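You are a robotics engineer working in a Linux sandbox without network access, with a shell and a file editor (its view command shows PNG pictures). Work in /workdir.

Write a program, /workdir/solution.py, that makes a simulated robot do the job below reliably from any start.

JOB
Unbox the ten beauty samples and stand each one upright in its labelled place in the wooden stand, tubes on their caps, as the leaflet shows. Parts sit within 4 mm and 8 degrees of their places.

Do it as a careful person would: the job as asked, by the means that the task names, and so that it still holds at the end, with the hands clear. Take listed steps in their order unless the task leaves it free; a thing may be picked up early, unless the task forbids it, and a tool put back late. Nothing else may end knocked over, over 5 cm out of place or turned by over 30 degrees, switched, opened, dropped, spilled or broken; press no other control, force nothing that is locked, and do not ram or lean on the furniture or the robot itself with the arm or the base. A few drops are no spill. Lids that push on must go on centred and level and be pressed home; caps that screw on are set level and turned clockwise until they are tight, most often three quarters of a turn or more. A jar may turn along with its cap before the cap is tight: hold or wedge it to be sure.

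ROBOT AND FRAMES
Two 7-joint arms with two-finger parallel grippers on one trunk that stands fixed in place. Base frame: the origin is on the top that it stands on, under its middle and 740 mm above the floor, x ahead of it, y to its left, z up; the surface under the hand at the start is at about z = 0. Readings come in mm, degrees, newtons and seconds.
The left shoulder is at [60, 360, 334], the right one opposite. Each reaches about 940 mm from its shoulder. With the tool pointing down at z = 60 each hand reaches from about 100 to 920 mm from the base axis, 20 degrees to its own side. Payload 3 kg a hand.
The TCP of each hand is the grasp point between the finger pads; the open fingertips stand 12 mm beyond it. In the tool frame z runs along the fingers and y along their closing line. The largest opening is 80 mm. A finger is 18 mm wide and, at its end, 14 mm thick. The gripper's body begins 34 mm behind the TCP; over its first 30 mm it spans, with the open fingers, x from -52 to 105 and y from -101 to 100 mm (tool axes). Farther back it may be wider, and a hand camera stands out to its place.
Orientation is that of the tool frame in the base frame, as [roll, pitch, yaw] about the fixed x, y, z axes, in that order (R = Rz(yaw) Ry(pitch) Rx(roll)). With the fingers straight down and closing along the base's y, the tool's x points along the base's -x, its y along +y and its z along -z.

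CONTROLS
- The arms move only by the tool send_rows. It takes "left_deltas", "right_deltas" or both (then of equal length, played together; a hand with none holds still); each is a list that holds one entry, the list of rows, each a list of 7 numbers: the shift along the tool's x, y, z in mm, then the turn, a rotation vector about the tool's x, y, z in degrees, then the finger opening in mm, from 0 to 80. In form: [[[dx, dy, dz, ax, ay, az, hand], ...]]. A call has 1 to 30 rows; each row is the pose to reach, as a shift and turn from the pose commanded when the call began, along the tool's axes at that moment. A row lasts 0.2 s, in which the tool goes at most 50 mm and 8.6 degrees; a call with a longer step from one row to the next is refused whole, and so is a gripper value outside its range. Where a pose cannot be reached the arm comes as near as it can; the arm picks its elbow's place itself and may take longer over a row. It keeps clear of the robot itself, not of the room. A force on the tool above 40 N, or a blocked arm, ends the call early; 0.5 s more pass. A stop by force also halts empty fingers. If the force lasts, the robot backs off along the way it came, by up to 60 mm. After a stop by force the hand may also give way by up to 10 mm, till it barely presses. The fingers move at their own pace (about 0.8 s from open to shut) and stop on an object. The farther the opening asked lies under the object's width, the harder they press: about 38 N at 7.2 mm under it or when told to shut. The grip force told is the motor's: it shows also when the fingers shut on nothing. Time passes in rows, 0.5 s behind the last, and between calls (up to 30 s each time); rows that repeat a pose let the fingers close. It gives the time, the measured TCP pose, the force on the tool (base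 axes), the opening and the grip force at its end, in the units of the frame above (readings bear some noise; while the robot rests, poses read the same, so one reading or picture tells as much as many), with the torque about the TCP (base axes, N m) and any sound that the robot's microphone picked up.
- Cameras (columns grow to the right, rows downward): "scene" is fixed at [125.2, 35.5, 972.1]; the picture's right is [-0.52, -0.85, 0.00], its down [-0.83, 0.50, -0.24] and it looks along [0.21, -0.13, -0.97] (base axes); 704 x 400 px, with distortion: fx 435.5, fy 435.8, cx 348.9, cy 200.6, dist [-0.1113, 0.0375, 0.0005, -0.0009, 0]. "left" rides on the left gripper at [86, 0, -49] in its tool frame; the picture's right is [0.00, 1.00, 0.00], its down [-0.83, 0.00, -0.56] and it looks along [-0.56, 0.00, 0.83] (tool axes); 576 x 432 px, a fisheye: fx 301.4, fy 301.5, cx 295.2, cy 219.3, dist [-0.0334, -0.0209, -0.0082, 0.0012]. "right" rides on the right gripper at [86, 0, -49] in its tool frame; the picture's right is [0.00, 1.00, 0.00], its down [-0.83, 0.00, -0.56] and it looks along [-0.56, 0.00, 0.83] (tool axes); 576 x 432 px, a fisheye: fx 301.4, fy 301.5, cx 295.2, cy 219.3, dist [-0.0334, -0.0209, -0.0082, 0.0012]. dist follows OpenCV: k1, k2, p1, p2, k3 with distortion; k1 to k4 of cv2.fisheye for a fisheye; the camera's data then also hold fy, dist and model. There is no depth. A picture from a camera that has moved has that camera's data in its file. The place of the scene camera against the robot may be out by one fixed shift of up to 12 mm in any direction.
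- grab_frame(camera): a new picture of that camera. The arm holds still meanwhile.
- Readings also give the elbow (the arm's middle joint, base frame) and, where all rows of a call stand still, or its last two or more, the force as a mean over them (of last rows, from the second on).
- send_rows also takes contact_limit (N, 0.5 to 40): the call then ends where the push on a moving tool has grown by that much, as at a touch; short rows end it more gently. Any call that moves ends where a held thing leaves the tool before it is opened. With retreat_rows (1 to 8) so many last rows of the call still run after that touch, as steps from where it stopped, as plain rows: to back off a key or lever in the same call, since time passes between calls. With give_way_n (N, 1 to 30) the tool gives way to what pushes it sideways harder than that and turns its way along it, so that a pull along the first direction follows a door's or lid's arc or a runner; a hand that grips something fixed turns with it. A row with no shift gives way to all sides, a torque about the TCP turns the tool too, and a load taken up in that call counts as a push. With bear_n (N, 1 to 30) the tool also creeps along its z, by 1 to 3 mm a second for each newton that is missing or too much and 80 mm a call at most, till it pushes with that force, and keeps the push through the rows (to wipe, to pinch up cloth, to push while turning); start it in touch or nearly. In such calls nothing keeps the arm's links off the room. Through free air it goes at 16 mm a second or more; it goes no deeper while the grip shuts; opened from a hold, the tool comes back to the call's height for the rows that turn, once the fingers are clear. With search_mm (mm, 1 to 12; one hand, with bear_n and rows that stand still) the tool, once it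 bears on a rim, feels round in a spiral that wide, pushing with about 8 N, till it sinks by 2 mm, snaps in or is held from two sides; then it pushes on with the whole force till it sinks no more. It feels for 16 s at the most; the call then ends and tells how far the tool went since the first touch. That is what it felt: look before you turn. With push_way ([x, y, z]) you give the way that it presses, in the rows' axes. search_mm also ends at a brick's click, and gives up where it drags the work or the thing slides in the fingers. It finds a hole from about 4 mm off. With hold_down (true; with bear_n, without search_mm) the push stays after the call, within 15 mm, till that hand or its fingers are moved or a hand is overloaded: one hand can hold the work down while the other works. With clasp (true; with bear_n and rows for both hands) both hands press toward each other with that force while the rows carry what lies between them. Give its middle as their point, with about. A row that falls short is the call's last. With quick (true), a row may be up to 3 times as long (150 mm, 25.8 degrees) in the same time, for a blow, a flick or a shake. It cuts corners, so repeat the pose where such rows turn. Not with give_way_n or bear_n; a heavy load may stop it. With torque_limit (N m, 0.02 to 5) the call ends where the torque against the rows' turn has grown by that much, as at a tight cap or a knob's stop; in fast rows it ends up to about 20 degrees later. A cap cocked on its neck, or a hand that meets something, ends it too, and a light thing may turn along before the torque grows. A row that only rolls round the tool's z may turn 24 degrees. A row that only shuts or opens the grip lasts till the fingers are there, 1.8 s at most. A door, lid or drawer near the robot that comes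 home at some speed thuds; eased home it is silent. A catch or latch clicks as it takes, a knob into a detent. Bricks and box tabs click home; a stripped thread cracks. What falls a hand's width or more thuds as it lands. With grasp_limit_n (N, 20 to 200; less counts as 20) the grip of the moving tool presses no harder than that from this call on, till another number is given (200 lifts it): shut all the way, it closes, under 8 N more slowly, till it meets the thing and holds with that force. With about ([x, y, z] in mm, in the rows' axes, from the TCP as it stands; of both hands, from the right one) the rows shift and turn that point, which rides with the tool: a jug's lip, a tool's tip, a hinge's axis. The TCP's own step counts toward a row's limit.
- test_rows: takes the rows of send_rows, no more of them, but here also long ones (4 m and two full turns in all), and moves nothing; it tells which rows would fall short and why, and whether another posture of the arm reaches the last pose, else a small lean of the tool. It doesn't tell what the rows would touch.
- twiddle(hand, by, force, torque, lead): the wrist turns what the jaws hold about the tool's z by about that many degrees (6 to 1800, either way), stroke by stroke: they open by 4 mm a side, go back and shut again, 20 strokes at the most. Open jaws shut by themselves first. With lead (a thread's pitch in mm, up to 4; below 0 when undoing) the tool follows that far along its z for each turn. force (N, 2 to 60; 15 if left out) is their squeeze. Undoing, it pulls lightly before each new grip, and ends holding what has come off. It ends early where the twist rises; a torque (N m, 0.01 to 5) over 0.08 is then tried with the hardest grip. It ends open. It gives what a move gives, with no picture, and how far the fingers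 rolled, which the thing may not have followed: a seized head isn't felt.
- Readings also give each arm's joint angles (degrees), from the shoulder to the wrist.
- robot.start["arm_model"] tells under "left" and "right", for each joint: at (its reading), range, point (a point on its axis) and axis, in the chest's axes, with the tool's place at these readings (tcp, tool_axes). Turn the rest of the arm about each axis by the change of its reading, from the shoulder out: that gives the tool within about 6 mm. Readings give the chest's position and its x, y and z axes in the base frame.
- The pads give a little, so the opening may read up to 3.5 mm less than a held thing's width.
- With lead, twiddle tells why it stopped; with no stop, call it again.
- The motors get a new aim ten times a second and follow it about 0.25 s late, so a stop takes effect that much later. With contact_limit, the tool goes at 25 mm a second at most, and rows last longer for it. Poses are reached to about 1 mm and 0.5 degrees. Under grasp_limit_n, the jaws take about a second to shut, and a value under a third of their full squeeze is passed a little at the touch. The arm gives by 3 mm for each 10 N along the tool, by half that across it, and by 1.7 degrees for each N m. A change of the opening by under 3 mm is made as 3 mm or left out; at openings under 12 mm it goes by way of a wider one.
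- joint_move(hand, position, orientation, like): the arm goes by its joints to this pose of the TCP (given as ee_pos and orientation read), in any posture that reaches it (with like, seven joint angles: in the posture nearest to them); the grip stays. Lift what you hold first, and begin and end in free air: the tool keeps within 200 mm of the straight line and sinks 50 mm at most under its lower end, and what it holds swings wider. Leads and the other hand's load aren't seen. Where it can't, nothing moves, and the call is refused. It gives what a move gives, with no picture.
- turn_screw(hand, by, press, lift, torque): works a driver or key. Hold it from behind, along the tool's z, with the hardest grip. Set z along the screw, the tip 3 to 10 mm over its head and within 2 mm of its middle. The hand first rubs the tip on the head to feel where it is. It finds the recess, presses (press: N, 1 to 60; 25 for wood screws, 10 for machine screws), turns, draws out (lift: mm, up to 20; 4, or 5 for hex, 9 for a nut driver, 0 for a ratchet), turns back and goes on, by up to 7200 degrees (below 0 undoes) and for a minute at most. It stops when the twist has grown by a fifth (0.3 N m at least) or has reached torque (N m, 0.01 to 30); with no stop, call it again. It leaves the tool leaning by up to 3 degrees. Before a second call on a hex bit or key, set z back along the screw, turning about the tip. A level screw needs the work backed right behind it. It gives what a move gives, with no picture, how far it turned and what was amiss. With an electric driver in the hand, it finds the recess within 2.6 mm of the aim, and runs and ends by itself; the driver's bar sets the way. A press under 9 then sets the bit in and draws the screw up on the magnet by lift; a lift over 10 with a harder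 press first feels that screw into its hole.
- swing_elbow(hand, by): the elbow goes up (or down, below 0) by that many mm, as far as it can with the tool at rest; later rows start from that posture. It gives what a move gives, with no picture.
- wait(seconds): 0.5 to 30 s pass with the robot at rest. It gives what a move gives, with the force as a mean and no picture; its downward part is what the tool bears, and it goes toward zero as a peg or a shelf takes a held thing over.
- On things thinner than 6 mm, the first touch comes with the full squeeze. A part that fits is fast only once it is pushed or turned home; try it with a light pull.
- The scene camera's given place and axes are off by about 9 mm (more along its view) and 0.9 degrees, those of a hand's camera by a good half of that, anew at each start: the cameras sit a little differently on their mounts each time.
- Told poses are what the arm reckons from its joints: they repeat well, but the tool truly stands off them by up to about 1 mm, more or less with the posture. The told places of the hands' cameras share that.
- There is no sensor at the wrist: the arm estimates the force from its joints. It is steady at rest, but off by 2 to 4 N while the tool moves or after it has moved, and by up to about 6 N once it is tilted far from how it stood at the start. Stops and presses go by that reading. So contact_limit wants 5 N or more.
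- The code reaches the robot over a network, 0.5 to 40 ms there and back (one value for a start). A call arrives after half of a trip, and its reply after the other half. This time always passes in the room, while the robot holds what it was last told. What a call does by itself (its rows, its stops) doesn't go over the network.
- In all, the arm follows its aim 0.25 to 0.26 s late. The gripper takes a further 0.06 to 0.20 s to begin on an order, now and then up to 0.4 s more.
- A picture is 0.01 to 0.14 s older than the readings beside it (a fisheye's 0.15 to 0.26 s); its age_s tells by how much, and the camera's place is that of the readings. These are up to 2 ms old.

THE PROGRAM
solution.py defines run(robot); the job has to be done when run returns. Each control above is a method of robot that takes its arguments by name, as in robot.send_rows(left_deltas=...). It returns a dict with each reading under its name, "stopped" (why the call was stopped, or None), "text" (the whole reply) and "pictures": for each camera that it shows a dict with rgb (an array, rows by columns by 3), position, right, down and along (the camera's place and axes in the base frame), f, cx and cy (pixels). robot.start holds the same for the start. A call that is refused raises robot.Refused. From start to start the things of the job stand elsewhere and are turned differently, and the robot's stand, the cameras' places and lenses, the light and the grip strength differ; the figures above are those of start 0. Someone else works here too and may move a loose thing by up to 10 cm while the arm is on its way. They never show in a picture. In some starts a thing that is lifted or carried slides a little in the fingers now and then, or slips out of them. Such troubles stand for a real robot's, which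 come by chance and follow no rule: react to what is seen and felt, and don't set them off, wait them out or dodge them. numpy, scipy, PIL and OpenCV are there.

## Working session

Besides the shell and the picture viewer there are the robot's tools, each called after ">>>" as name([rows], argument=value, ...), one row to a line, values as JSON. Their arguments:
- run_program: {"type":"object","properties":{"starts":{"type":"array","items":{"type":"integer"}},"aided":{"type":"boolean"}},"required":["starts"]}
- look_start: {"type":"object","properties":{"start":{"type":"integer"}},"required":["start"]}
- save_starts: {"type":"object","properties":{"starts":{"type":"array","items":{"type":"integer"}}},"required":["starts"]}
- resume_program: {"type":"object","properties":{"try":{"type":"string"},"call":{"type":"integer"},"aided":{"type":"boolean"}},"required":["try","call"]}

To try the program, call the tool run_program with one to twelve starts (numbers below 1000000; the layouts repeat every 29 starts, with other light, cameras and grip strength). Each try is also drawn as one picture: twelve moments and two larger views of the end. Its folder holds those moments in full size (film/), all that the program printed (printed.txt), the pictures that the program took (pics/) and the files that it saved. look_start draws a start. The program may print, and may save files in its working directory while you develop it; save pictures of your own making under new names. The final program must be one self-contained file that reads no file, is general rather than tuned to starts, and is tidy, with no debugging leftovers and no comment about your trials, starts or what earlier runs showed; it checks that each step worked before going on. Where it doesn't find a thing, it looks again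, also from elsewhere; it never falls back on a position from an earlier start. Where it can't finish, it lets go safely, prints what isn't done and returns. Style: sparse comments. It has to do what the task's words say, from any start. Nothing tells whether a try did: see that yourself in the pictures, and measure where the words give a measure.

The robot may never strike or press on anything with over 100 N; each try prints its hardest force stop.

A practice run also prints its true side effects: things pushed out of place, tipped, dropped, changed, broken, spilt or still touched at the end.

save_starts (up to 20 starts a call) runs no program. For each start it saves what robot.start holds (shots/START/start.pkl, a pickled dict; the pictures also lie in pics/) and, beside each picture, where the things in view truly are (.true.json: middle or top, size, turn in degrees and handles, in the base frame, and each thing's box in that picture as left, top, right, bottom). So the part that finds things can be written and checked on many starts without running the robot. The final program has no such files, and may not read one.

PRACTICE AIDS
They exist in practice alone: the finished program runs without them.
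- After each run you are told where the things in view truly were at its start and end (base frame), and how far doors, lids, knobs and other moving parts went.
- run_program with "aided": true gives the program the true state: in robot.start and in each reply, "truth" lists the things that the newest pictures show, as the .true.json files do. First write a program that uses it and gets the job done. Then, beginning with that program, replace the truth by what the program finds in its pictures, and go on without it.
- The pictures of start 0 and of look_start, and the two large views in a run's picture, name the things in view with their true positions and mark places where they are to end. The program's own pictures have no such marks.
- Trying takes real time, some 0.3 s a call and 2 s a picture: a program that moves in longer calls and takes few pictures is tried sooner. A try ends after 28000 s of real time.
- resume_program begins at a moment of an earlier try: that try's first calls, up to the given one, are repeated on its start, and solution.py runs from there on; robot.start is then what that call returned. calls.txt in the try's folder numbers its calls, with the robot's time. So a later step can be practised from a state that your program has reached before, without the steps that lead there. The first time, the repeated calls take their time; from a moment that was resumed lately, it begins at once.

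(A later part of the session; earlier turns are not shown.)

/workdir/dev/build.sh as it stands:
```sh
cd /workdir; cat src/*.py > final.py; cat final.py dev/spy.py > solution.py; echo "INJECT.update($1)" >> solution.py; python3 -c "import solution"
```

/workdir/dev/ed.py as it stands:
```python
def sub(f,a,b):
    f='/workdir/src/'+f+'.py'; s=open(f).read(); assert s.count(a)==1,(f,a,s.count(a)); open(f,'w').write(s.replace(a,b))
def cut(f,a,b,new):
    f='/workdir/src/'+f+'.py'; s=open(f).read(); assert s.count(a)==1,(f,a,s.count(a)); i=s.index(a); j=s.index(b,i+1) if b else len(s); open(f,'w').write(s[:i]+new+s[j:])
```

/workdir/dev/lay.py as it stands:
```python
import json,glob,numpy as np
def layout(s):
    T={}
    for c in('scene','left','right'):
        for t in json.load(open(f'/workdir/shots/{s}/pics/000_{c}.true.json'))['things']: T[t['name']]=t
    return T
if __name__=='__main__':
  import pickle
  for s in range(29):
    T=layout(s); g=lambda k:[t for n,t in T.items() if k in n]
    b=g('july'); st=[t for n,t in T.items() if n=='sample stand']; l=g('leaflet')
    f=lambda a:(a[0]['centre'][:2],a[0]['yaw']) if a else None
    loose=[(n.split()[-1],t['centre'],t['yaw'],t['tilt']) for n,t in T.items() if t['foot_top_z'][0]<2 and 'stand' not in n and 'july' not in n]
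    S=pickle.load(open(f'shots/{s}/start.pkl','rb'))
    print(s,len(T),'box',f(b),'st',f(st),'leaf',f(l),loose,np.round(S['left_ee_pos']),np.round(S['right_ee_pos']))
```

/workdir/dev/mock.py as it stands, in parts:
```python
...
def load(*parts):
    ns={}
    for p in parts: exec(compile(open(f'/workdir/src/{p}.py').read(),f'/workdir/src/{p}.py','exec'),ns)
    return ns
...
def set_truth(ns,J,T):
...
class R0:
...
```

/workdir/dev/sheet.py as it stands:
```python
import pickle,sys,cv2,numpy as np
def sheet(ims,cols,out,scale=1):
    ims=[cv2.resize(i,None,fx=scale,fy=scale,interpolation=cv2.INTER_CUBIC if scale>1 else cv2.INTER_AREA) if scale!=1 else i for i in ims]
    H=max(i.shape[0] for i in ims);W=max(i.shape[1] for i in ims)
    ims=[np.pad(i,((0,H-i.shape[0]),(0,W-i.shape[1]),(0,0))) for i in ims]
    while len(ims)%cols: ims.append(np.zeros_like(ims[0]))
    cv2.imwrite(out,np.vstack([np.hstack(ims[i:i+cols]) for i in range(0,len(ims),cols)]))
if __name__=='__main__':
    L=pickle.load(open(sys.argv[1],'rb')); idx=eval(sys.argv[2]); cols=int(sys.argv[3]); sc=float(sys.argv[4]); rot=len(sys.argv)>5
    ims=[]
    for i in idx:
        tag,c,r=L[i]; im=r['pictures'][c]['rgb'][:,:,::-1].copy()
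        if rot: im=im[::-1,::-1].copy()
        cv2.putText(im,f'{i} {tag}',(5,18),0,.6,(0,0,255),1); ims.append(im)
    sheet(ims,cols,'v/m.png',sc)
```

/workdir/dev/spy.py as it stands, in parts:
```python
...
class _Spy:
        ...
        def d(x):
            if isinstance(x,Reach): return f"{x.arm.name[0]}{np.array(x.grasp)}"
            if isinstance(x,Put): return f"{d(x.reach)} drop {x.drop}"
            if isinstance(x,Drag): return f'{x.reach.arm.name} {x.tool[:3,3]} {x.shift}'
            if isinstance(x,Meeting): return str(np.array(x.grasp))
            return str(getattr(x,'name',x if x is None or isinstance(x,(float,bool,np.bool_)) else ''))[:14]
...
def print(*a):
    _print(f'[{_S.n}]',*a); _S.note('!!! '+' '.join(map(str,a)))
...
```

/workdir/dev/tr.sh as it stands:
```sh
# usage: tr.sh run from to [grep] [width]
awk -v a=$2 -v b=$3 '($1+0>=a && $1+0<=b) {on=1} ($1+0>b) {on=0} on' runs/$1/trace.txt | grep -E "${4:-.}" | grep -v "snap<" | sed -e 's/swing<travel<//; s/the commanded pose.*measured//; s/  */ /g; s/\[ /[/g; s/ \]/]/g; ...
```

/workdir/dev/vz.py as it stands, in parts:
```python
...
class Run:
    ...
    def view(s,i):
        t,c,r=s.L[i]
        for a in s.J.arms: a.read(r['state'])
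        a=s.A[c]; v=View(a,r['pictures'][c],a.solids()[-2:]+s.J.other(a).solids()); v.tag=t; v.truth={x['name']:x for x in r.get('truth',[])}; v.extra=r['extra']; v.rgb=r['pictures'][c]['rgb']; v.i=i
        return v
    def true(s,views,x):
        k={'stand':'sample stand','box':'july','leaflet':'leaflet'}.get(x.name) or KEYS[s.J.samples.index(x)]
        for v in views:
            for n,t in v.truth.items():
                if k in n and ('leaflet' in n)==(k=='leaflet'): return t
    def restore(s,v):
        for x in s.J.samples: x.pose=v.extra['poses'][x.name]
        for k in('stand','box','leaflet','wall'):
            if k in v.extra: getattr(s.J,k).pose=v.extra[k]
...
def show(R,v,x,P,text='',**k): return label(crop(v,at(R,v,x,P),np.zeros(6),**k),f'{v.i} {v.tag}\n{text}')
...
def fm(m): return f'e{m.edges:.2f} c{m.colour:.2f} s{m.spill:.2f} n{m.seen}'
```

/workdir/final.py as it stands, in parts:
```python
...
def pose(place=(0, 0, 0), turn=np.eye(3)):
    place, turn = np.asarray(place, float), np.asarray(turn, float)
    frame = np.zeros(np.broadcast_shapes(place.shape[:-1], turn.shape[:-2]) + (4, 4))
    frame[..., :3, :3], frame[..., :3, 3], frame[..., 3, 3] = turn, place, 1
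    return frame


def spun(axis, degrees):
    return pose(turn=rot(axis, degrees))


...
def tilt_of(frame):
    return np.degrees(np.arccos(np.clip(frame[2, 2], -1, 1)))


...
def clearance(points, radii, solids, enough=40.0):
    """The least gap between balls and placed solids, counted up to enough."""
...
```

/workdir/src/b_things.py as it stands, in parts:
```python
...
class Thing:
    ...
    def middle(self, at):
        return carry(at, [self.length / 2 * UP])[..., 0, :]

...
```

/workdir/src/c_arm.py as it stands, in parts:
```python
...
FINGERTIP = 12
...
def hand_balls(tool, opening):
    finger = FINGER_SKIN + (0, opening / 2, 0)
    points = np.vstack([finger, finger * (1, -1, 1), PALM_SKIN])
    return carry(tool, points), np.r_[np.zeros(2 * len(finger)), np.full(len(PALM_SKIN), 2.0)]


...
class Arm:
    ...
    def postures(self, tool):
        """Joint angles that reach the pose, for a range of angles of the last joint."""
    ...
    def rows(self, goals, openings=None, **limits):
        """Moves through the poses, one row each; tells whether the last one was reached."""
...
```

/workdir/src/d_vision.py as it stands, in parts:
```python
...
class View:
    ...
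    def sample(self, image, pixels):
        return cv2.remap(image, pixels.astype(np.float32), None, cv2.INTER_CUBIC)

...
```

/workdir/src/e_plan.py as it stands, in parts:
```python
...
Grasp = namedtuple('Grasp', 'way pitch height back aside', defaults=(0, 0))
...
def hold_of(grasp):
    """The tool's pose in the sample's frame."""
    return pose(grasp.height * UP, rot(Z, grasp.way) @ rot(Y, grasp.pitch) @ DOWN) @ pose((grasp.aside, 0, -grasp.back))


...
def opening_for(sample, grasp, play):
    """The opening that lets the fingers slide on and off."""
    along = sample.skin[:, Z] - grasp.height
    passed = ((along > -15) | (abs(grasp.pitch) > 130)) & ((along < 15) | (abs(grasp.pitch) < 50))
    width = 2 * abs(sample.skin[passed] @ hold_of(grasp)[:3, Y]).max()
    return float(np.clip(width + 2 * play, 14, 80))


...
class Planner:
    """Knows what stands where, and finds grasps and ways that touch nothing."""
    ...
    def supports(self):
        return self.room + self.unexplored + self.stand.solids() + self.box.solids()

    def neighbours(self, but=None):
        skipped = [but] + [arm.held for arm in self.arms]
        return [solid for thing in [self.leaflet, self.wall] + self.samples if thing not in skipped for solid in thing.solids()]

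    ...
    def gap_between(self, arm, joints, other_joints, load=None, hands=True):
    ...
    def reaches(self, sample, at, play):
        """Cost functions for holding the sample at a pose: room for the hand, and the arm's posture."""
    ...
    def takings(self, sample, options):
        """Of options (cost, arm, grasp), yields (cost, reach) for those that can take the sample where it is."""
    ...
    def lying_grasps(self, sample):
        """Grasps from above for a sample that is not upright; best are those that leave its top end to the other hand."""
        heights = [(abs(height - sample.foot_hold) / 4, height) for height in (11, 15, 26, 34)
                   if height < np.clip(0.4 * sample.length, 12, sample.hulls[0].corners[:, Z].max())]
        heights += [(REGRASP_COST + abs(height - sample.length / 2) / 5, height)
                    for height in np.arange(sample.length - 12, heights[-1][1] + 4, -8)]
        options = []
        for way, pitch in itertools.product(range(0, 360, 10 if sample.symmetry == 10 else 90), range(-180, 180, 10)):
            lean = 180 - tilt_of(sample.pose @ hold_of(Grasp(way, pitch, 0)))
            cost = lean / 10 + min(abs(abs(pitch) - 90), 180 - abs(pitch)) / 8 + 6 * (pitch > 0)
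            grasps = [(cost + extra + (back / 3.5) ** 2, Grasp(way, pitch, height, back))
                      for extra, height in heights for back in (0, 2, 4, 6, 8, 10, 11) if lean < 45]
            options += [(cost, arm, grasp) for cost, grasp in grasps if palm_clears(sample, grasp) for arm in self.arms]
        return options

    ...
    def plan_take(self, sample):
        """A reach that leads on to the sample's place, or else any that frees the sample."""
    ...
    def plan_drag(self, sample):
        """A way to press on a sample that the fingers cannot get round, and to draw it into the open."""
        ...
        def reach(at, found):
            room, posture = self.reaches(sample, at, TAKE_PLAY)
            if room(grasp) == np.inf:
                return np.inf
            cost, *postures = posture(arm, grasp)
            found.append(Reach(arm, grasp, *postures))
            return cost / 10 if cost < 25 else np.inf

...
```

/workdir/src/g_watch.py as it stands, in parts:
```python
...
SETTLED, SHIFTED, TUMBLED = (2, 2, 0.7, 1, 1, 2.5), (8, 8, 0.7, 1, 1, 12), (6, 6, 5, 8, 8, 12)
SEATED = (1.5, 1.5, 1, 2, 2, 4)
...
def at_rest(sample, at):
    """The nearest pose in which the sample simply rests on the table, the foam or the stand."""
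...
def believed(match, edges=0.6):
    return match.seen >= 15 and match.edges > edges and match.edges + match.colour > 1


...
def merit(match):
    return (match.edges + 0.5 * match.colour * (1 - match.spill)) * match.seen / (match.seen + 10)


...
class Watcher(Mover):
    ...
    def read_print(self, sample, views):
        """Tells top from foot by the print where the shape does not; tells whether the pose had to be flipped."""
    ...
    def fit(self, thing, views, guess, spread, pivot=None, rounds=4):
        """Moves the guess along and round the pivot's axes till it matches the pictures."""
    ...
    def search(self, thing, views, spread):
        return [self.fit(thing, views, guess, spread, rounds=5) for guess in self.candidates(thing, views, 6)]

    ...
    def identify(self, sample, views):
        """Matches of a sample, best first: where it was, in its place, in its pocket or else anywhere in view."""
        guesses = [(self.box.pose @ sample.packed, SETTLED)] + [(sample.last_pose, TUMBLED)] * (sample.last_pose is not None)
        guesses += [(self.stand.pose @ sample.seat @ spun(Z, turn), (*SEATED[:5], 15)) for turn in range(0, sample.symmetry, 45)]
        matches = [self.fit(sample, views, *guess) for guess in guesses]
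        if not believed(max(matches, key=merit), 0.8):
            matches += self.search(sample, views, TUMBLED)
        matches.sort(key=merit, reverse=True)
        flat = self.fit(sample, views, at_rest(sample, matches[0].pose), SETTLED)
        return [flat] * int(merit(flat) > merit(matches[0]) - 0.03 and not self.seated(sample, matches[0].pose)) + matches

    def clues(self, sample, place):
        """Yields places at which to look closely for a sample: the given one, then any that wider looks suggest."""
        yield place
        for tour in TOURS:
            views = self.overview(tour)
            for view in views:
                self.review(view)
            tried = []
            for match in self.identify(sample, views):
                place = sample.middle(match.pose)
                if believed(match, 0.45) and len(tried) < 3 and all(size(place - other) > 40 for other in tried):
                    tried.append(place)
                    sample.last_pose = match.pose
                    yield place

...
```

```bash
cd /workdir; cat dev/mock4.py; dev/py dev/mock4.py 26 3 take 14 | cut -c1-220
```

```text
from mock import *
ns=load('a_geometry','b_things','c_arm','e_plan'); globals().update({k:v for k,v in ns.items() if k[0]!='_'})
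np.set_printoptions(precision=1,suppress=True,linewidth=200)
def limit(J,a,q,p):
    o=J.other(a); L,M=a.links(q),o.links(p); D=size(L[:,None]-M)-LINK_RADII[:,None]-LINK_RADII; i,j=np.unravel_index(D.argmin(),D.shape)
    pts=a.balls(q,40)[0]; E=size(pts[:,None]-M)-LINK_RADII; k=np.unravel_index(E.argmin(),E.shape)
    return f'links {i}-{j} {D.min():.0f}; hand-{k[1]} {E.min():.0f}'
n,k,mode=int(sys.argv[1]),int(sys.argv[2]),sys.argv[3]
J=Planner(R0(n)); set_truth(ns,J,layout(n))
for s in J.samples[:k]: s.pose=J.stand.pose@s.seat
s=J.samples[k]; at=s.pose if mode=='take' else J.stand.pose@s.seat
room,posture=J.reaches(s,at,4.5 if mode=='take' else 2)
O=J.lying_grasps(s) if tilt_of(at)>40 else J.top_grasps(s,J.arms)
for arm in J.arms:
    rows=[]
    for c,a,g in O:
        if a is not arm: continue
        r=min(room(g,d)+d/4 for d in ((0,) if mode=='take' else (0,4,8,11)))
        if r==np.inf: continue
        tool=at@hold_of(g); f=a.follow([raised(tool,z) for z in (0,32,64,95)])
        if not f: continue
        gl=min(J.gap_of_links(a,q,J.obstacles(s)) for q in f[1][::3]); gb,ip=max((min(J.gap_between(a,q,p) for q in f[1][::3]),i) for i,p in enumerate(J.parked[J.other(a)]))
        p=J.parked[J.other(a)][ip]; q=min(f[1][::3],key=lambda q:J.gap_between(a,q,p))
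        rows.append((c+r+f[0],f'{a.name[0]} {tuple(g)[:4]} c{c:.0f} room{r:.0f} s{f[0]:.0f} l{gl:.0f} b{gb:.0f} park{ip} {limit(J,a,q,p)} {q.round()}'))
    print(arm.name,len(rows))
    for _,t in sorted(rows)[:int(sys.argv[4])]: print('  ',t)
right 402
   r (0, -90, 11, 2) c1 room0 s0 l40 b-23 park5 links 19-6 10; hand-1 -23 [65. 50. 13. 89. -2. 44. 75.]
   r (0, -100, 11, 2) c2 room0 s0 l31 b-30 park5 links 19-6 9; hand-1 -30 [ 70.  48.   9.  91. -12.  41.  85.]
   r (0, -90, 11, 4) c2 room0 s0 l40 b-22 park5 links 19-6 9; hand-1 -22 [65. 50. 13. 89. -2. 45. 75.]
   r (0, -100, 11, 4) c3 room0 s0 l31 b-31 park5 links 19-6 7; hand-1 -31 [ 69.  48.   9.  91. -12.  41.  85.]
   r (0, -100, 15, 2) c3 room0 s0 l33 b-27 park5 links 19-6 11; hand-1 -27 [ 69.  49.  10.  91. -13.  41.  85.]
   r (0, -90, 15, 4) c3 room0 s0 l40 b-19 park5 links 19-6 13; hand-1 -19 [64. 50. 13. 89. -2. 45. 75.]
   r (0, -90, 15, 2) c2 room1 s0 l40 b-20 park5 links 19-6 13; hand-1 -20 [64. 50. 13. 89. -2. 45. 75.]
   r (0, -100, 11, 0) c1 room2 s0 l31 b-30 park5 links 19-6 10; hand-1 -30 [ 70.  49.   9.  91. -12.  41.  85.]
   r (0, -100, 15, 4) c4 room0 s0 l34 b-27 park5 links 19-6 10; hand-1 -27 [ 69.  48.  10.  91. -13.  41.  85.]
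   r (0, -90, 11, 6) c4 room0 s0 l40 b-21 park5 links 19-6 8; hand-1 -21 [65. 49. 13. 89. -2. 45. 75.]
   r (0, -110, 11, 2) c4 room0 s0 l12 b-36 park5 links 19-6 -36; hand-2 -34 [ 74.  37.   6.  95. -20.  48.  92.]
   r (0, -100, 11, 6) c4 room0 s0 l32 b-31 park5 links 19-6 6; hand-1 -31 [ 69.  48.  10.  91. -12.  41.  85.]
   r (0, -80, 11, 4) c4 room0 s0 l40 b-8 park5 links 19-6 16; hand-3 -8 [62. 42. 15. 87. 10. 58. 68.]
   r (0, -90, 15, 6) c5 room0 s0 l40 b-18 park5 links 19-6 12; hand-1 -18 [64. 50. 13. 89. -2. 45. 75.]
left 31
   l (0, -60, 11, 4) c9 room1 s5 l-61 b80 park5 links 14-7 197; hand-7 514 [116.  77. -71. 163.  77. 100. -45.]
   l (0, -60, 11, 6) c11 room0 s4 l-62 b80 park5 links 14-7 198; hand-7 514 [116.  77. -71. 163.  76. 100. -45.]
   l (0, -60, 15, 6) c12 room0 s4 l-63 b80 park5 links 14-7 198; hand-7 515 [115.  76. -71. 163.  76.  99. -45.]
   l (0, -60, 11, 8) c13 room0 s4 l-62 b80 park5 links 14-7 198; hand-7 514 [116.  77. -72. 163.  76. 100. -45.]
   l (0, -60, 15, 8) c14 room0 s4 l-64 b80 park5 links 14-7 198; hand-7 515 [115.  76. -72. 163.  75.  99. -45.]
   l (0, -60, 15, 4) c10 room5 s4 l-63 b80 park5 links 14-7 197; hand-0 515 [115.  76. -71. 163.  76.  99. -45.]
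   l (0, -60, 11, 10) c16 room0 s4 l-63 b80 park5 links 14-7 198; hand-7 514 [116.  77. -72. 163.  75. 100. -45.]
   l (0, -60, 15, 10) c17 room0 s4 l-64 b80 park5 links 14-7 198; hand-7 515 [115.  76. -72. 162.  75.  99. -45.]
   l (0, -60, 11, 11) c18 room0 s4 l-63 b80 park5 links 14-7 198; hand-7 514 [116.  77. -72. 163.  75. 100. -45.]
   l (0, -60, 15, 11) c19 room0 s4 l-64 b80 park5 links 14-7 198; hand-7 515 [115.  76. -72. 162.  75.  99. -45.]
   l (0, -60, 11, 2) c8 room16 s5 l-61 b80 park5 links 14-7 197; hand-0 514 [117.  77. -71. 163.  77. 100. -45.]
   l (0, -70, np.float64(35.0), 8) c35 room0 s6 l-1 b553 park0 links 7-7 553; hand-7 501 [-109.   81.   93.  169.  -60.   97.   60.]
   l (0, -60, np.float64(27.0), 8) c39 room0 s3 l28 b559 park0 links 7-10 559; hand-7 505 [-103.   78.   90.  164.  -53.   99.   60.]
   l (0, -70, np.float64(43.0), 10) c36 room2 s5 l7 b555 park0 links 7-10 555; hand-7 503 [-107.   81.   93.  168.  -60.   96.   60.]
```

```bash
cd /workdir; cat > dev/e14.py <<'EOF'
from ed import *
sub('e_plan',"""            grasps = [(cost + extra + (back / 3.5) ** 2, Grasp(way, pitch, height, back))
                      for extra, height in heights for back in (0, 2, 4, 6, 8, 10, 11) if lean < 45]
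""","""            grasps = [(cost + extra + 40 / (FINGERTIP - back), Grasp(way, pitch, height, back))
                      for extra, height in heights for back in (0, 3, 5, 6, 7, 8, 9, 10, 11) if lean < 45]
""")
cut('g_watch',"        guesses = [(self.box.pose @ sample.packed, SETTLED)]","    def clues","""        matches = [self.fit(sample, views, self.box.pose @ sample.packed, SETTLED)]
        matches += [self.fit(sample, views, self.stand.pose @ sample.seat @ spun(Z, turn), (*SEATED[:5], 15))
                    for turn in range(0, sample.symmetry, 45)]
        askew = [] if sample.last_pose is None else [self.fit(sample, views, sample.last_pose, TUMBLED)]
        if not believed(max(matches + askew, key=merit), 0.8):
            askew += self.search(sample, views, TUMBLED)
        if askew:
            matches.append(self.fit(sample, views, at_rest(sample, max(askew, key=merit).pose), SETTLED))
        ranked = [(merit(match) + 0.03, match) for match in matches] + [(merit(match), match) for match in askew]
        return [match for _, match in sorted(ranked, key=lambda pair: -pair[0])]

""")
EOF
dev/py dev/e14.py; cat > dev/mock5.py <<'EOF'
from mock import *
ns=load('a_geometry','b_things','c_arm','e_plan'); globals().update({k:v for k,v in ns.items() if k[0]!='_'})
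n,k=int(sys.argv[1]),int(sys.argv[2])
J=Planner(R0(n)); set_truth(ns,J,layout(n))
for s in J.samples[:k]: s.pose=J.stand.pose@s.seat
s=J.samples[k]; t=time.time(); O=J.lying_grasps(s); print(len(O),time.time()-t)
for c,r in itertools.islice(J.takings(s,O),int(sys.argv[3])):
    print(f'{c:.1f} {r.arm.name[0]}',np.array(r.grasp[:4]),round(J.gap_between(r.arm,r.top,r.other_posture)),r.top.round(),f'{time.time()-t:.1f}')
EOF
dev/py dev/mock5.py 28 3 10; grep -E "== plan_take mask" runs/016_start86/trace.txt; sh dev/tr.sh 018_start142 236 239 "close_on|take" 330
```

```text
2846 0.39267420768737793
24.9 r [  0 -60  15   5] 18 [50. 47. 26. 78. 19. 73. 62.] 3.5
26.4 r [  0 -60  11   5] 15 [50. 47. 25. 78. 19. 73. 62.] 3.7
43.8 r [  0. -80.  43.   8.] 26 [58. 41. 17. 83.  8. 64. 68.] 7.1
45.4 r [  0. -80.  51.   9.] 32 [56. 41. 18. 82.  7. 65. 68.] 7.6
45.9 r [  0. -70.  35.   8.] 26 [57. 43. 16. 79. 17. 70. 62.] 7.8
46.9 r [  0. -70.  43.   9.] 33 [56. 44. 17. 78. 16. 71. 62.] 8.1
47.3 r [  0. -90.  59.   9.] 30 [60. 39. 15. 85. -1. 59. 72.] 8.2
48.0 r [  0. -90.  51.   8.] 23 [62. 38. 14. 86.  0. 59. 72.] 8.5
48.3 r [  0. -60.  27.   7.] 28 [53. 47. 19. 75. 23. 76. 60.] 8.6
48.6 r [  0. -80.  35.   7.] 19 [59. 40. 16. 84.  9. 64. 68.] 8.6
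  == plan_take mask tube -> r[  0 -60  15   6   0] 8.2s
  == plan_take mask tube -> l[   0 -100   15   10    0] 4.0s
 fit sight<take mask tube v1 e0.98 c0.79 s0.00 n236 at[245.1 315.3 34.4] err[0.1 0.3 1.4] tilt98/99
237 t378.0 send r go<take p[217.9 315.7 88.]  op38.1 
238 t379.7 send r close_on<take p[217.9 315.7 64.6]  op38.1 {'right hand out of reach, approached as far as the arm can': "row 6 (row 6: the arm would meet the robot's body; short by 6.0 mm and 0.0 degrees)"}
!!! 238 close_on<take {'right hand out of reach, approached as far as the arm can': "row 6 (row 6: the arm would
```

```bash
cd /workdir; sh dev/build.sh "pick=3,**{'from':list(range(10))}"; cat > dev/t28.py <<'EOF'
from vz import *
R=Run('018_start127'); J=R.J; x=J.samples[3]
ks=[i for i,(t,c,r) in enumerate(R.L) if 'around<find' in t and r['call']>171]; print(ks[:8])
vs=[R.view(k) for k in ks[2:4]]; R.restore(vs[-1]); x.pose=None; x.last_pose=vs[-1].extra['last'][x.name]
ms=J.identify(x,vs); print([(fm(m),x.middle(m.pose),tilt_of(m.pose).round(),m.pose[2,1].round(2)) for m in ms[:3]], R.true(vs,x))
x.pose=ms[0].pose; t=time.time(); r=J.plan_take(x); print(r and (r.arm.name,r.grasp),time.time()-t); t=time.time(); d=J.plan_drag(x); print(d.reach.arm.name,d.tool,d.shift,time.time()-t)
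for y in J.samples: print(y.name,y.pose is not None and J.read_print(y,vs),y.ink)
EOF
dev/py dev/t28.py
```

```text
[40, 41, 42, 43, 44, 45, 46, 47]
[('e0.93 c0.81 s0.21 n464', array([184.57, 132.03,   8.13]), np.float64(95.0), np.float64(-0.17)), ('e0.90 c0.77 s0.21 n473', array([184.54, 131.98,   8.99]), np.float64(97.0), np.float64(-0.02)), ('e0.12 c0.02 s0.03 n447', array([293.41, 213.72,  33.46]), np.float64(100.0), np.float64(-0.01))] {'name': 'mint mask tube', 'centre': [184.0, 132.0, 9.0], 'size': [39.0, 27.0, 95.0], 'yaw': 132.0, 'tilt': 99, 'foot_top_z': [-12.0, 30.0]}
None 2.3143131732940674
right [[ -0.5    0.87   0.   184.57]
 [  0.87   0.5    0.   132.03]
 [  0.     0.    -1.    30.9 ]
 [  0.     0.     0.     1.  ]] [-26.81 -22.5    0.  ] 6.698452711105347
large sachet False [ 3.  3. -3. -3.]
small sachet False [ 3.  3. -3. -3.]
shampoo can False [ 3.  3. -3. -3.]
mask tube False [ 3.  3. -3. -3.]
hand cream False [ 3.  3. -3. -3.]
nail polish False [ 3. -3. -3. -3.]
scent vial False [ 3.  3. -3. -3.]
lipstick False [ 3. -3. -3. -3.]
lip balm False [ 3.  3. -3. -3.]
serum carton False [ 5. -3. -5. -3.]
```

```bash
cd /workdir; cat > dev/why.py <<'EOF'
def why(ns,J,x,n=14):
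    globals().update(ns)
    room,posture=J.reaches(x,x.pose,4.5); O=J.lying_grasps(x); sup,nb=J.supports(),J.neighbours(x); rows={}
    for c,a,g in O:
        if a is J.arms[0]:
            b=hand_balls(x.pose@hold_of(g),opening_for(x,g,4.5)); cl=[clearance(*b,[s]) for s in sup+nb]
            if min(cl)>rows.get(g[:3],(-99,))[0]: rows[g[:3]]=(min(cl),np.argmin(cl),g)
    for cl,i,g in sorted(rows.values(),key=lambda r:-r[0])[:n]:
        tool=x.pose@hold_of(g); print(np.array(g[:4]),f'gap {cl:.1f} to {i}',[(round(posture(a,g)[0],1),len(a.postures(tool))) for a in J.arms])
EOF
cat > dev/t28.py <<'EOF'
from vz import *
from why import why
R=Run('018_start127'); J=R.J; x=J.samples[3]
vs=[R.view(k) for k in (42,43)]; R.restore(vs[-1]); x.pose=None; x.last_pose=vs[-1].extra['last'][x.name]
ms=J.identify(x,vs)
for m in ms[:2]: x.pose=m.pose; why(ns,J,x,7); print()
cv2.imwrite('v/a.png',np.hstack([show(R,v,x,m.pose,H=400,W=380) for v in vs for m in ms[:2]]))
EOF
dev/py dev/t28.py
```

```text
[180.  90.  43.  11.] gap -0.4 to 19 [(np.float64(inf), 66), (np.float64(inf), 41)]
[180. 100.  51.  11.] gap -0.8 to 7 [(np.float64(5.1), 65), (np.float64(inf), 33)]
[180. 100.  59.  11.] gap -1.0 to 19 [(np.float64(9.3), 67), (np.float64(inf), 31)]
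[  0. -90.  43.  11.] gap -1.0 to 19 [(np.float64(inf), 58), (np.float64(5.3), 59)]
[180.  90.  51.  11.] gap -1.2 to 7 [(np.float64(inf), 67), (np.float64(inf), 46)]
[180.  90.  35.  11.] gap -1.3 to 7 [(np.float64(inf), 67), (np.float64(inf), 38)]
[   0. -100.   51.   10.] gap -1.3 to 19 [(np.float64(5.7), 61), (np.float64(12.3), 52)]

[  0. -90.  43.  11.] gap 6.7 to 7 [(np.float64(inf), 63), (np.float64(inf), 89)]
[   0. -100.   51.   11.] gap 6.5 to 0 [(np.float64(17.1), 60), (np.float64(inf), 127)]
[180. 100.  51.  11.] gap 6.5 to 0 [(np.float64(17.1), 60), (np.float64(inf), 113)]
[  0. -90.  51.  11.] gap 5.9 to 0 [(np.float64(inf), 65), (np.float64(inf), 86)]
[180.  90.  51.  11.] gap 5.9 to 0 [(np.float64(inf), 65), (np.float64(inf), 82)]
[   0. -100.   59.   11.] gap 5.5 to 0 [(np.float64(inf), 59), (np.float64(inf), 129)]
[180. 100.  59.  11.] gap 5.5 to 0 [(np.float64(inf), 59), (np.float64(inf), 118)]
```

View /workdir/v/a.png

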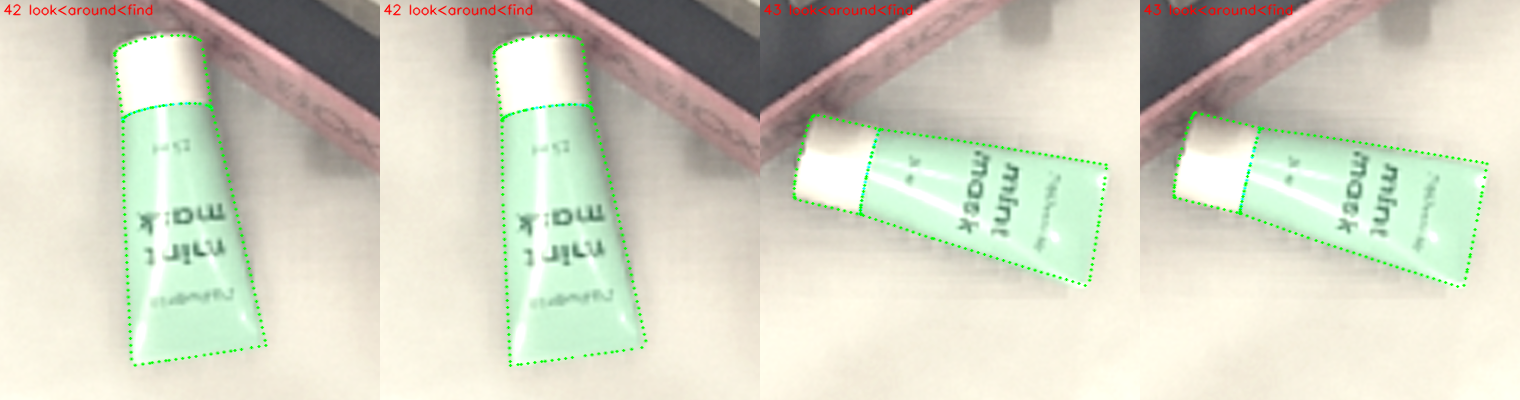

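```bash
cd /workdir; sed -i 's/merit(match) + 0.03, match/merit(match) + 0.08, match/' src/g_watch.py; sh dev/build.sh "pick=3,**{'from':list(range(10))}"
```

```text
(no output)
```

>>> run_program(starts=[146,147,150,151,154,157,171,173], aided=true)

```text
start 146: the program ran to its end; ended at 1049 s after 570 calls; force stops 0; side effects: none; picture: runs/019_start146/film.png
truly, at the start (base frame, mm): large taming cream sachet middle [396.0, 210.0, 54.0], turned -90.0 degrees; small taming cream sachet middle [396.0, 30.0, 44.0], turned -90.0 degrees; dry shampoo can middle [394.0, 117.0, 57.0], turned -90.0 degrees; mint mask tube middle [245.0, 215.0, 33.0], turned -90.0 degrees; mini hand cream tube middle [244.0, 37.0, 32.0], turned -90.0 degrees; square polish bottle middle [334.0, 25.0, 38.0], turned -90.0 degrees; scent vial middle [336.0, 225.0, 36.0], turned -90.0 degrees; square lipstick middle [272.0, -40.0, 35.0], turned -21.0 degrees; lip balm pot middle [334.0, 160.0, 23.0], turned -90.0 degrees; serum carton middle [243.0, 125.0, 34.0], turned -90.0 degrees; sample stand leaflet middle [560.0, -70.0, 133.0], turned -88.0 degrees; sample stand middle [306.0, -220.0, 23.0], turned -90.0 degrees; open july box middle [306.0, 125.0, 17.0], turned -90.0 degrees
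truly, at the end (base frame, mm): large taming cream sachet middle [350.0, -122.0, 76.0], turned -90.0 degrees; small taming cream sachet middle [351.0, -207.0, 66.0], turned -90.0 degrees; dry shampoo can middle [351.0, -278.0, 79.0], turned -93.0 degrees; mint mask tube middle [352.0, -338.0, 74.0], turned -90.0 degrees; mini hand cream tube middle [275.0, -97.0, 51.0], turned -90.0 degrees; square polish bottle middle [276.0, -149.0, 42.0], turned -89.0 degrees; scent vial middle [276.0, -196.0, 40.0], turned -92.0 degrees; square lipstick middle [276.0, -238.0, 43.0], turned -2.0 degrees; lip balm pot middle [276.0, -287.0, 27.0], turned 135.0 degrees; serum carton middle [231.0, 38.0, 34.0], turned -90.0 degrees
[242] INJ drop at lift nail polish 72
[245] the nail polish left the fingers
[363] INJ drop at lift lip balm 128
[364] 364 _rise2<take  {'heard': 'thud'}
[366] the lip balm left the fingers
[472] INJ drop at lift serum carton 101
[473] 473 _rise2<take  {'heard': 'thud'}
[475] the serum carton left the fingers
[492] the fingers missed the serum carton
[521] no way to get at the serum carton
[521] no place to look from
[521] no place to look from
[564] Not in their places: serum carton.
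[564] real 1154 cpu 313 pics 114 t 1049.4 refused 6

start 147: the program ran to its end; ended at 2747 s after 1355 calls; force stops 0; side effects: none; picture: runs/019_start147/film.png
truly, at the start (base frame, mm): large taming cream sachet middle [446.0, 210.0, 54.0], turned -90.0 degrees; small taming cream sachet middle [446.0, 30.0, 44.0], turned -90.0 degrees; dry shampoo can middle [444.0, 117.0, 57.0], turned -90.0 degrees; mint mask tube middle [295.0, 215.0, 33.0], turned -90.0 degrees; mini hand cream tube middle [294.0, 37.0, 32.0], turned -90.0 degrees; square polish bottle middle [384.0, 25.0, 38.0], turned -90.0 degrees; scent vial middle [386.0, 225.0, 36.0], turned -90.0 degrees; square lipstick middle [384.0, 90.0, 39.0], turned -90.0 degrees; lip balm pot middle [384.0, 160.0, 23.0], turned -90.0 degrees; serum carton middle [293.0, 125.0, 34.0], turned -90.0 degrees; sample stand leaflet middle [612.0, -66.0, 133.0], turned -90.0 degrees; sample stand middle [356.0, -220.0, 23.0], turned -90.0 degrees; open july box middle [356.0, 125.0, 17.0], turned -90.0 degrees
truly, at the end (base frame, mm): large taming cream sachet middle [401.0, -122.0, 76.0], turned -90.0 degrees; small taming cream sachet middle [474.0, -82.0, 3.0], turned -89.0 degrees; dry shampoo can middle [477.0, -112.0, 22.0], turned -178.0 degrees; mint mask tube middle [402.0, -337.0, 74.0], turned -89.0 degrees; mini hand cream tube middle [326.0, -96.0, 51.0], turned -90.0 degrees; square polish bottle middle [327.0, -148.0, 42.0], turned -91.0 degrees; scent vial middle [326.0, -196.0, 40.0], turned -91.0 degrees; square lipstick middle [326.0, -237.0, 43.0], turned -91.0 degrees; lip balm pot middle [326.0, -286.0, 27.0], turned -88.0 degrees; serum carton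 middle [325.0, -342.0, 46.0], turned -90.0 degrees
[98] INJ drop small sachet [444.  -78.3 244.6]
[99] 99 set_fingers<_travel<arrange<trying<put  {'heard': 'thud'}
[100] the small sachet left the fingers
[114] 114 drag stopped in row 10 (left hand): CONTACT; the commanded pose now lies on the row's line, as  
[126] no way to get at the small sachet
[132] no way to get at the small sachet
[139] no way to get at the small sachet
[146] no way to get at the small sachet
[153] no way to get at the small sachet
[160] no way to get at the small sachet
[183] INJ drop shampoo can [469.5 -27.4 274.9]
[184] 184 set_fingers<_travel<arrange<trying<put  {'heard': 'thud'}
[185] the shampoo can left the fingers
[200] no way to get at the shampoo can
[237] no way to get at the shampoo can
[250] no way to get at the shampoo can
[262] no way to get at the shampoo can
[274] no way to get at the shampoo can
[288] no way to get at the shampoo can
[352] INJ drop at lift hand cream 103
[353] 353 _rise2<take  {'heard': 'thud'}
[355] the hand cream left the fingers
[552] no way to get at the small sachet
[622] the small sachet has been moved
[734] the small sachet is nowhere to be seen
[862] the small sachet is nowhere to be seen
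[862] no way to get at the shampoo can
[895] no way to get at the shampoo can
[930] no way to get at the shampoo can
[994] no way to get at the shampoo can
[1008] no way to get at the shampoo can
[1021] no way to get at the shampoo can
[1034] no way to get at the shampoo can
[1070] no way to get at the shampoo can
[1139] no way to get at the shampoo can
[1184] no way to get at the shampoo can
[1193] no way to get at the shampoo can
[1229] no way to get at the shampoo can
[1267] no way to get at the shampoo can
[1279] no way to get at the shampoo can
[1292] no way to get at the shampoo can
[1304] no way to get at the shampoo can
[1355] Not in their places: small sachet, shampoo can.
[1355] real 2415 cpu 909 pics 309 t 2746.7 refused 0

start 150: the program ran to its end; ended at 1125 s after 666 calls; force stops 0; side effects: none; picture: runs/019_start150/film.png
truly, at the start (base frame, mm): large taming cream sachet middle [396.0, 210.0, 54.0], turned -90.0 degrees; small taming cream sachet middle [396.0, 30.0, 44.0], turned -90.0 degrees; dry shampoo can middle [394.0, 117.0, 57.0], turned -90.0 degrees; mint mask tube middle [245.0, 215.0, 33.0], turned -90.0 degrees; mini hand cream tube middle [244.0, 37.0, 32.0], turned -90.0 degrees; square polish bottle middle [334.0, 25.0, 38.0], turned -90.0 degrees; scent vial middle [336.0, 225.0, 36.0], turned -90.0 degrees; square lipstick middle [279.0, -40.0, 35.0], turned 73.0 degrees; lip balm pot middle [334.0, 160.0, 23.0], turned -90.0 degrees; serum carton middle [243.0, 125.0, 34.0], turned -90.0 degrees; sample stand leaflet middle [562.0, -83.0, 133.0], turned -92.0 degrees; open july box middle [306.0, 125.0, 17.0], turned -90.0 degrees; sample stand middle [306.0, -220.0, 23.0], turned -90.0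 degrees
truly, at the end (base frame, mm): large taming cream sachet middle [350.0, -121.0, 76.0], turned -90.0 degrees; small taming cream sachet middle [354.0, -208.0, 66.0], turned -90.0 degrees; dry shampoo can middle [352.0, -278.0, 79.0], turned -90.0 degrees; mint mask tube middle [352.0, -338.0, 74.0], turned -90.0 degrees; mini hand cream tube middle [277.0, -97.0, 51.0], turned -92.0 degrees; square polish bottle middle [276.0, -149.0, 42.0], turned -91.0 degrees; scent vial middle [275.0, -196.0, 40.0], turned -90.0 degrees; square lipstick middle [294.0, -200.0, 38.0], turned 177.0 degrees; lip balm pot middle [276.0, -287.0, 27.0], turned -84.0 degrees; serum carton middle [276.0, -342.0, 46.0], turned -90.0 degrees
[121] the small sachet has slid in the fingers
[181] INJ drop at lift mask tube 54
[184] the mask tube left the fingers
[250] INJ drop at lift hand cream 47
[253] the hand cream left the fingers
[364] INJ drop lipstick [ 281.4 -153.9  241.7]
[365] 365 set_fingers<_travel<arrange<trying<put  {'heard': 'thud'}
[366] the lipstick left the fingers
[382] no way to get at the lipstick
[393] no way to get at the lipstick
[405] no way to get at the lipstick
[419] no way to get at the lipstick
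[429] no way to get at the lipstick
[435] no way to get at the lipstick
[446] no way to get at the lipstick
[545] no way to get at the lipstick
[551] no way to get at the lipstick
[557] no way to get at the lipstick
[563] no way to get at the lipstick
[569] no way to get at the lipstick
[575] no way to get at the lipstick
[581] no way to get at the lipstick
[587] no way to get at the lipstick
[602] no way to get at the lipstick
[608] no way to get at the lipstick
[614] no way to get at the lipstick
[620] no way to get at the lipstick
[626] no way to get at the lipstick
[632] no way to get at the lipstick
[638] no way to get at the lipstick
[644] no way to get at the lipstick
[664] Not in their places: lipstick.
[664] real 1093 cpu 242 pics 152 t 1124.8 refused 2

start 151: the program ran to its end; ended at 942 s after 559 calls; force stops 0; side effects: none; picture: runs/019_start151/film.png
truly, at the start (base frame, mm): large taming cream sachet middle [396.0, 210.0, 54.0], turned -90.0 degrees; small taming cream sachet middle [396.0, 30.0, 44.0], turned -90.0 degrees; dry shampoo can middle [394.0, 117.0, 57.0], turned -90.0 degrees; mint mask tube middle [245.0, 215.0, 33.0], turned -90.0 degrees; mini hand cream tube middle [244.0, 37.0, 32.0], turned -90.0 degrees; square polish bottle middle [334.0, 25.0, 38.0], turned -90.0 degrees; scent vial middle [336.0, 225.0, 36.0], turned -90.0 degrees; square lipstick middle [334.0, 90.0, 39.0], turned -90.0 degrees; lip balm pot middle [334.0, 160.0, 23.0], turned -90.0 degrees; serum carton middle [243.0, 125.0, 34.0], turned -90.0 degrees; sample stand leaflet middle [568.0, -55.0, 133.0], turned -91.0 degrees; sample stand middle [306.0, -220.0, 23.0], turned -90.0 degrees; open july box middle [306.0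, 125.0, 17.0], turned -90.0 degrees
truly, at the end (base frame, mm): large taming cream sachet middle [350.0, -122.0, 76.0], turned -90.0 degrees; small taming cream sachet middle [352.0, -208.0, 66.0], turned -91.0 degrees; dry shampoo can middle [353.0, -278.0, 79.0], turned -91.0 degrees; mint mask tube middle [352.0, -338.0, 74.0], turned -90.0 degrees; mini hand cream tube middle [275.0, -97.0, 51.0], turned -91.0 degrees; square polish bottle middle [276.0, -149.0, 42.0], turned -90.0 degrees; scent vial middle [275.0, -196.0, 40.0], turned 17.0 degrees; square lipstick middle [276.0, -238.0, 43.0], turned -90.0 degrees; lip balm pot middle [275.0, -287.0, 27.0], turned -86.0 degrees; serum carton middle [277.0, -342.0, 46.0], turned -90.0 degrees
[264] 264 rise<_rise2<take stopped in row 7 (left hand): the held thing left the tool; the commanded pose is now the  
[264] the scent vial left the fingers
[287] INJ drop at lift scent vial 137
[288] 288 _rise2<take  {'heard': 'thud'}
[290] the scent vial left the fingers
[398] INJ drop at lift lipstick 75
[401] the lipstick left the fingers
[498] INJ drop at lift serum carton 99
[499] 499 _rise2<take  {'heard': 'thud'}
[501] the serum carton left the fingers
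[559] All ten samples stand in their places.
[559] real 959 cpu 196 pics 119 t 941.5 refused 0

start 154: the program ran to its end; ended at 1348 s after 812 calls; force stops 12, the hardest at 46 N; side effects: none; picture: runs/019_start154/film.png
truly, at the start (base frame, mm): large taming cream sachet middle [446.0, 210.0, 54.0], turned -90.0 degrees; small taming cream sachet middle [446.0, 30.0, 44.0], turned -90.0 degrees; dry shampoo can middle [444.0, 117.0, 57.0], turned -90.0 degrees; mint mask tube middle [295.0, 215.0, 33.0], turned -90.0 degrees; mini hand cream tube middle [294.0, 37.0, 32.0], turned -90.0 degrees; square polish bottle middle [384.0, 25.0, 38.0], turned -90.0 degrees; scent vial middle [386.0, 225.0, 36.0], turned -90.0 degrees; square lipstick middle [384.0, 90.0, 39.0], turned -90.0 degrees; lip balm pot middle [384.0, 160.0, 23.0], turned -90.0 degrees; serum carton middle [293.0, 125.0, 34.0], turned -90.0 degrees; sample stand leaflet middle [619.0, -29.0, 133.0], turned -87.0 degrees; sample stand middle [356.0, -220.0, 23.0], turned -90.0 degrees; open july box middle [356.0, 125.0, 17.0], turned -90.0 degrees
truly, at the end (base frame, mm): large taming cream sachet middle [416.0, -23.0, 38.0], turned 13.0 degrees; small taming cream sachet middle [401.0, -209.0, 66.0], turned -90.0 degrees; dry shampoo can middle [402.0, -279.0, 79.0], turned -90.0 degrees; mint mask tube middle [402.0, -338.0, 74.0], turned -90.0 degrees; mini hand cream tube middle [326.0, -97.0, 51.0], turned 91.0 degrees; square polish bottle middle [326.0, -150.0, 42.0], turned -90.0 degrees; scent vial middle [326.0, -196.0, 40.0], turned -90.0 degrees; square lipstick middle [326.0, -239.0, 43.0], turned -89.0 degrees; lip balm pot middle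 [326.0, -287.0, 27.0], turned -91.0 degrees; serum carton middle [326.0, -343.0, 46.0], turned -90.0 degrees
o far': '12, the hardest at 46 N'}
[780] 780 swing<travel<_travel<arrange<look<around<find  {'stops so far': '12, the hardest at 46 N'}
[781] 781 set_fingers<snap<look<around<find  {'stops so far': '12, the hardest at 46 N'}
[783] 783 swing<travel<_travel<arrange<look<around<find  {'stops so far': '12, the hardest at 46 N'}
[784] 784 set_fingers<snap<look<around<find  {'stops so far': '12, the hardest at 46 N'}
[786] 786 swing<travel<_travel<arrange<look<check_all  {'stops so far': '12, the hardest at 46 N'}
[787] 787 swing<travel<_travel<arrange<look<check_all  {'stops so far': '12, the hardest at 46 N'}
[788] 788 swing<travel<_travel<arrange<look<check_all  {'stops so far': '12, the hardest at 46 N'}
[789] 789 set_fingers<snap<look<check_all  {'stops so far': '12, the hardest at 46 N'}
[791] 791 swing<travel<_travel<arrange<look<check_all  {'stops so far': '12, the hardest at 46 N'}
[792] 792 set_fingers<snap<look<check_all  {'stops so far': '12, the hardest at 46 N'}
[794] 794 swing<travel<_travel<arrange<look<check_all  {'stops so far': '12, the hardest at 46 N'}
[795] 795 swing<travel<_travel<arrange<look<check_all  {'stops so far': '12, the hardest at 46 N'}
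[796] 796 swing<travel<_travel<arrange<look<check_all  {'stops so far': '12, the hardest at 46 N'}
[797] 797 set_fingers<snap<look<check_all  {'stops so far': '12, the hardest at 46 N'}
[799] 799 swing<travel<_travel<arrange<look<check_all  {'stops so far': '12, the hardest at 46 N'}
[800] 800 swing<travel<_travel<arrange<look<check_all  {'stops so far': '12, the hardest at 46 N'}
[801] 801 swing<travel<_travel<arrange<look<check_all  {'stops so far': '12, the hardest at 46 N'}
[802] 802 set_fingers<snap<look<check_all  {'stops so far': '12, the hardest at 46 N'}
[804] 804 swing<travel<_travel<arrange<look<check_all  {'stops so far': '12, the hardest at 46 N'}
[805] 805 set_fingers<snap<look<check_all  {'stops so far': '12, the hardest at 46 N'}
[807] 807 swing<travel<_travel<arrange<look<check_all  {'stops so far': '12, the hardest at 46 N'}
[808] 808 swing<travel<_travel<arrange<look<check_all  {'stops so far': '12, the hardest at 46 N'}
[809] 809 swing<travel<_travel<arrange<look<check_all  {'stops so far': '12, the hardest at 46 N'}
[810] 810 set_fingers<snap<look<check_all  {'stops so far': '12, the hardest at 46 N'}
[812] 812 swing<travel<_travel<arrange  {'stops so far': '12, the hardest at 46 N'}
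[812] Not in their places: large sachet.
[812] real 1319 cpu 315 pics 188 t 1348.2 refused 0

start 157: the program ran to its end; ended at 789 s after 477 calls; force stops 0; side effects: none; picture: runs/019_start157/film.png
truly, at the start (base frame, mm): large taming cream sachet middle [446.0, 210.0, 54.0], turned -90.0 degrees; small taming cream sachet middle [446.0, 30.0, 44.0], turned -90.0 degrees; dry shampoo can middle [444.0, 117.0, 57.0], turned -90.0 degrees; mint mask tube middle [295.0, 215.0, 33.0], turned -90.0 degrees; mini hand cream tube middle [294.0, 37.0, 32.0], turned -90.0 degrees; square polish bottle middle [384.0, 25.0, 38.0], turned -90.0 degrees; scent vial middle [386.0, 225.0, 36.0], turned -90.0 degrees; square lipstick middle [384.0, 90.0, 39.0], turned -90.0 degrees; lip balm pot middle [384.0, 160.0, 23.0], turned -90.0 degrees; serum carton middle [293.0, 125.0, 34.0], turned -90.0 degrees; sample stand leaflet middle [619.0, -36.0, 133.0], turned -93.0 degrees; open july box middle [356.0, 125.0, 17.0], turned -90.0 degrees; sample stand middle [356.0, -220.0, 23.0], turned -90.0 degrees
truly, at the end (base frame, mm): large taming cream sachet middle [400.0, -121.0, 76.0], turned -90.0 degrees; small taming cream sachet middle [401.0, -208.0, 66.0], turned -90.0 degrees; dry shampoo can middle [403.0, -278.0, 79.0], turned -95.0 degrees; mint mask tube middle [402.0, -338.0, 74.0], turned -90.0 degrees; mini hand cream tube middle [326.0, -97.0, 51.0], turned -90.0 degrees; square polish bottle middle [326.0, -149.0, 42.0], turned -91.0 degrees; scent vial middle [326.0, -196.0, 40.0], turned -90.0 degrees; square lipstick middle [326.0, -238.0, 43.0], turned -90.0 degrees; lip balm pot middle [327.0, -286.0, 27.0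], turned 25.0 degrees; serum carton middle [326.0, -342.0, 46.0], turned -90.0 degrees
[94] INJ drop at lift small sachet 43
[97] the small sachet left the fingers
[319] INJ drop at lift lipstick 45
[322] the lipstick left the fingers
[367] INJ drop lip balm [419.  -17.6 224.6]
[368] 368 set_fingers<_travel<arrange<trying<put  {'heard': 'thud'}
[369] the lip balm left the fingers
[389] the lip balm lies the other way round
[476] All ten samples stand in their places.
[476] real 829 cpu 162 pics 101 t 789.3 refused 1

start 171: the simulator could not run this start; take another

start 173: the program ran to its end; ended at 1200 s after 649 calls; force stops 0; side effects: none; picture: runs/019_start173/film.png
truly, at the start (base frame, mm): large taming cream sachet middle [396.0, 310.0, 54.0], turned -90.0 degrees; small taming cream sachet middle [396.0, 130.0, 44.0], turned -90.0 degrees; dry shampoo can middle [394.0, 217.0, 57.0], turned -90.0 degrees; mint mask tube middle [245.0, 315.0, 33.0], turned -90.0 degrees; mini hand cream tube middle [244.0, 137.0, 32.0], turned -90.0 degrees; square polish bottle middle [277.0, 59.0, 34.0], turned -85.0 degrees; scent vial middle [336.0, 325.0, 36.0], turned -90.0 degrees; square lipstick middle [354.0, 64.0, 35.0], turned 42.0 degrees; lip balm pot middle [334.0, 260.0, 23.0], turned -90.0 degrees; serum carton middle [244.0, 225.0, 34.0], turned -90.0 degrees; sample stand leaflet middle [573.0, 95.0, 133.0], turned -92.0 degrees; sample stand middle [306.0, -120.0, 23.0], turned -90.0 degrees; open july box middle [306.0, 225.0, 17.0], turned -90.0 degrees
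truly, at the end (base frame, mm): large taming cream sachet middle [350.0, -21.0, 76.0], turned -90.0 degrees; small taming cream sachet middle [350.0, -108.0, 66.0], turned -90.0 degrees; dry shampoo can middle [352.0, -178.0, 79.0], turned -84.0 degrees; mint mask tube middle [353.0, -238.0, 74.0], turned -90.0 degrees; mini hand cream tube middle [276.0, 3.0, 51.0], turned -90.0 degrees; square polish bottle middle [276.0, -49.0, 42.0], turned -91.0 degrees; scent vial middle [276.0, -95.0, 40.0], turned -86.0 degrees; square lipstick middle [276.0, -138.0, 43.0], turned 89.0 degrees; lip balm pot middle [276.0, -187.0, 27.0], turned -90.0 degrees; serum carton middle [276.0, -242.0, 46.0], turned -90.0 degrees
[167] INJ drop at lift shampoo can 76
[170] the shampoo can left the fingers
[236] 236 close_on<take  {'right hand out of reach, approached as far as the arm can': "row 4 (row 4: the arm would
[236] the fingers met something above the mask tube
[258] 258 close_on<take  {'right hand out of reach, approached as far as the arm can': "row 4 (row 4: the arm would
[258] the fingers met something above the mask tube
[288] INJ drop at lift mask tube 119
[289] 289 _rise2<take  {'heard': 'thud'}
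[291] the mask tube left the fingers
[475] INJ drop at lift nail polish 94
[476] 476 _rise2<take  {'heard': 'thud'}
[478] the nail polish left the fingers
[648] All ten samples stand in their places.
[648] real 1241 cpu 304 pics 129 t 1200.2 refused 1
```

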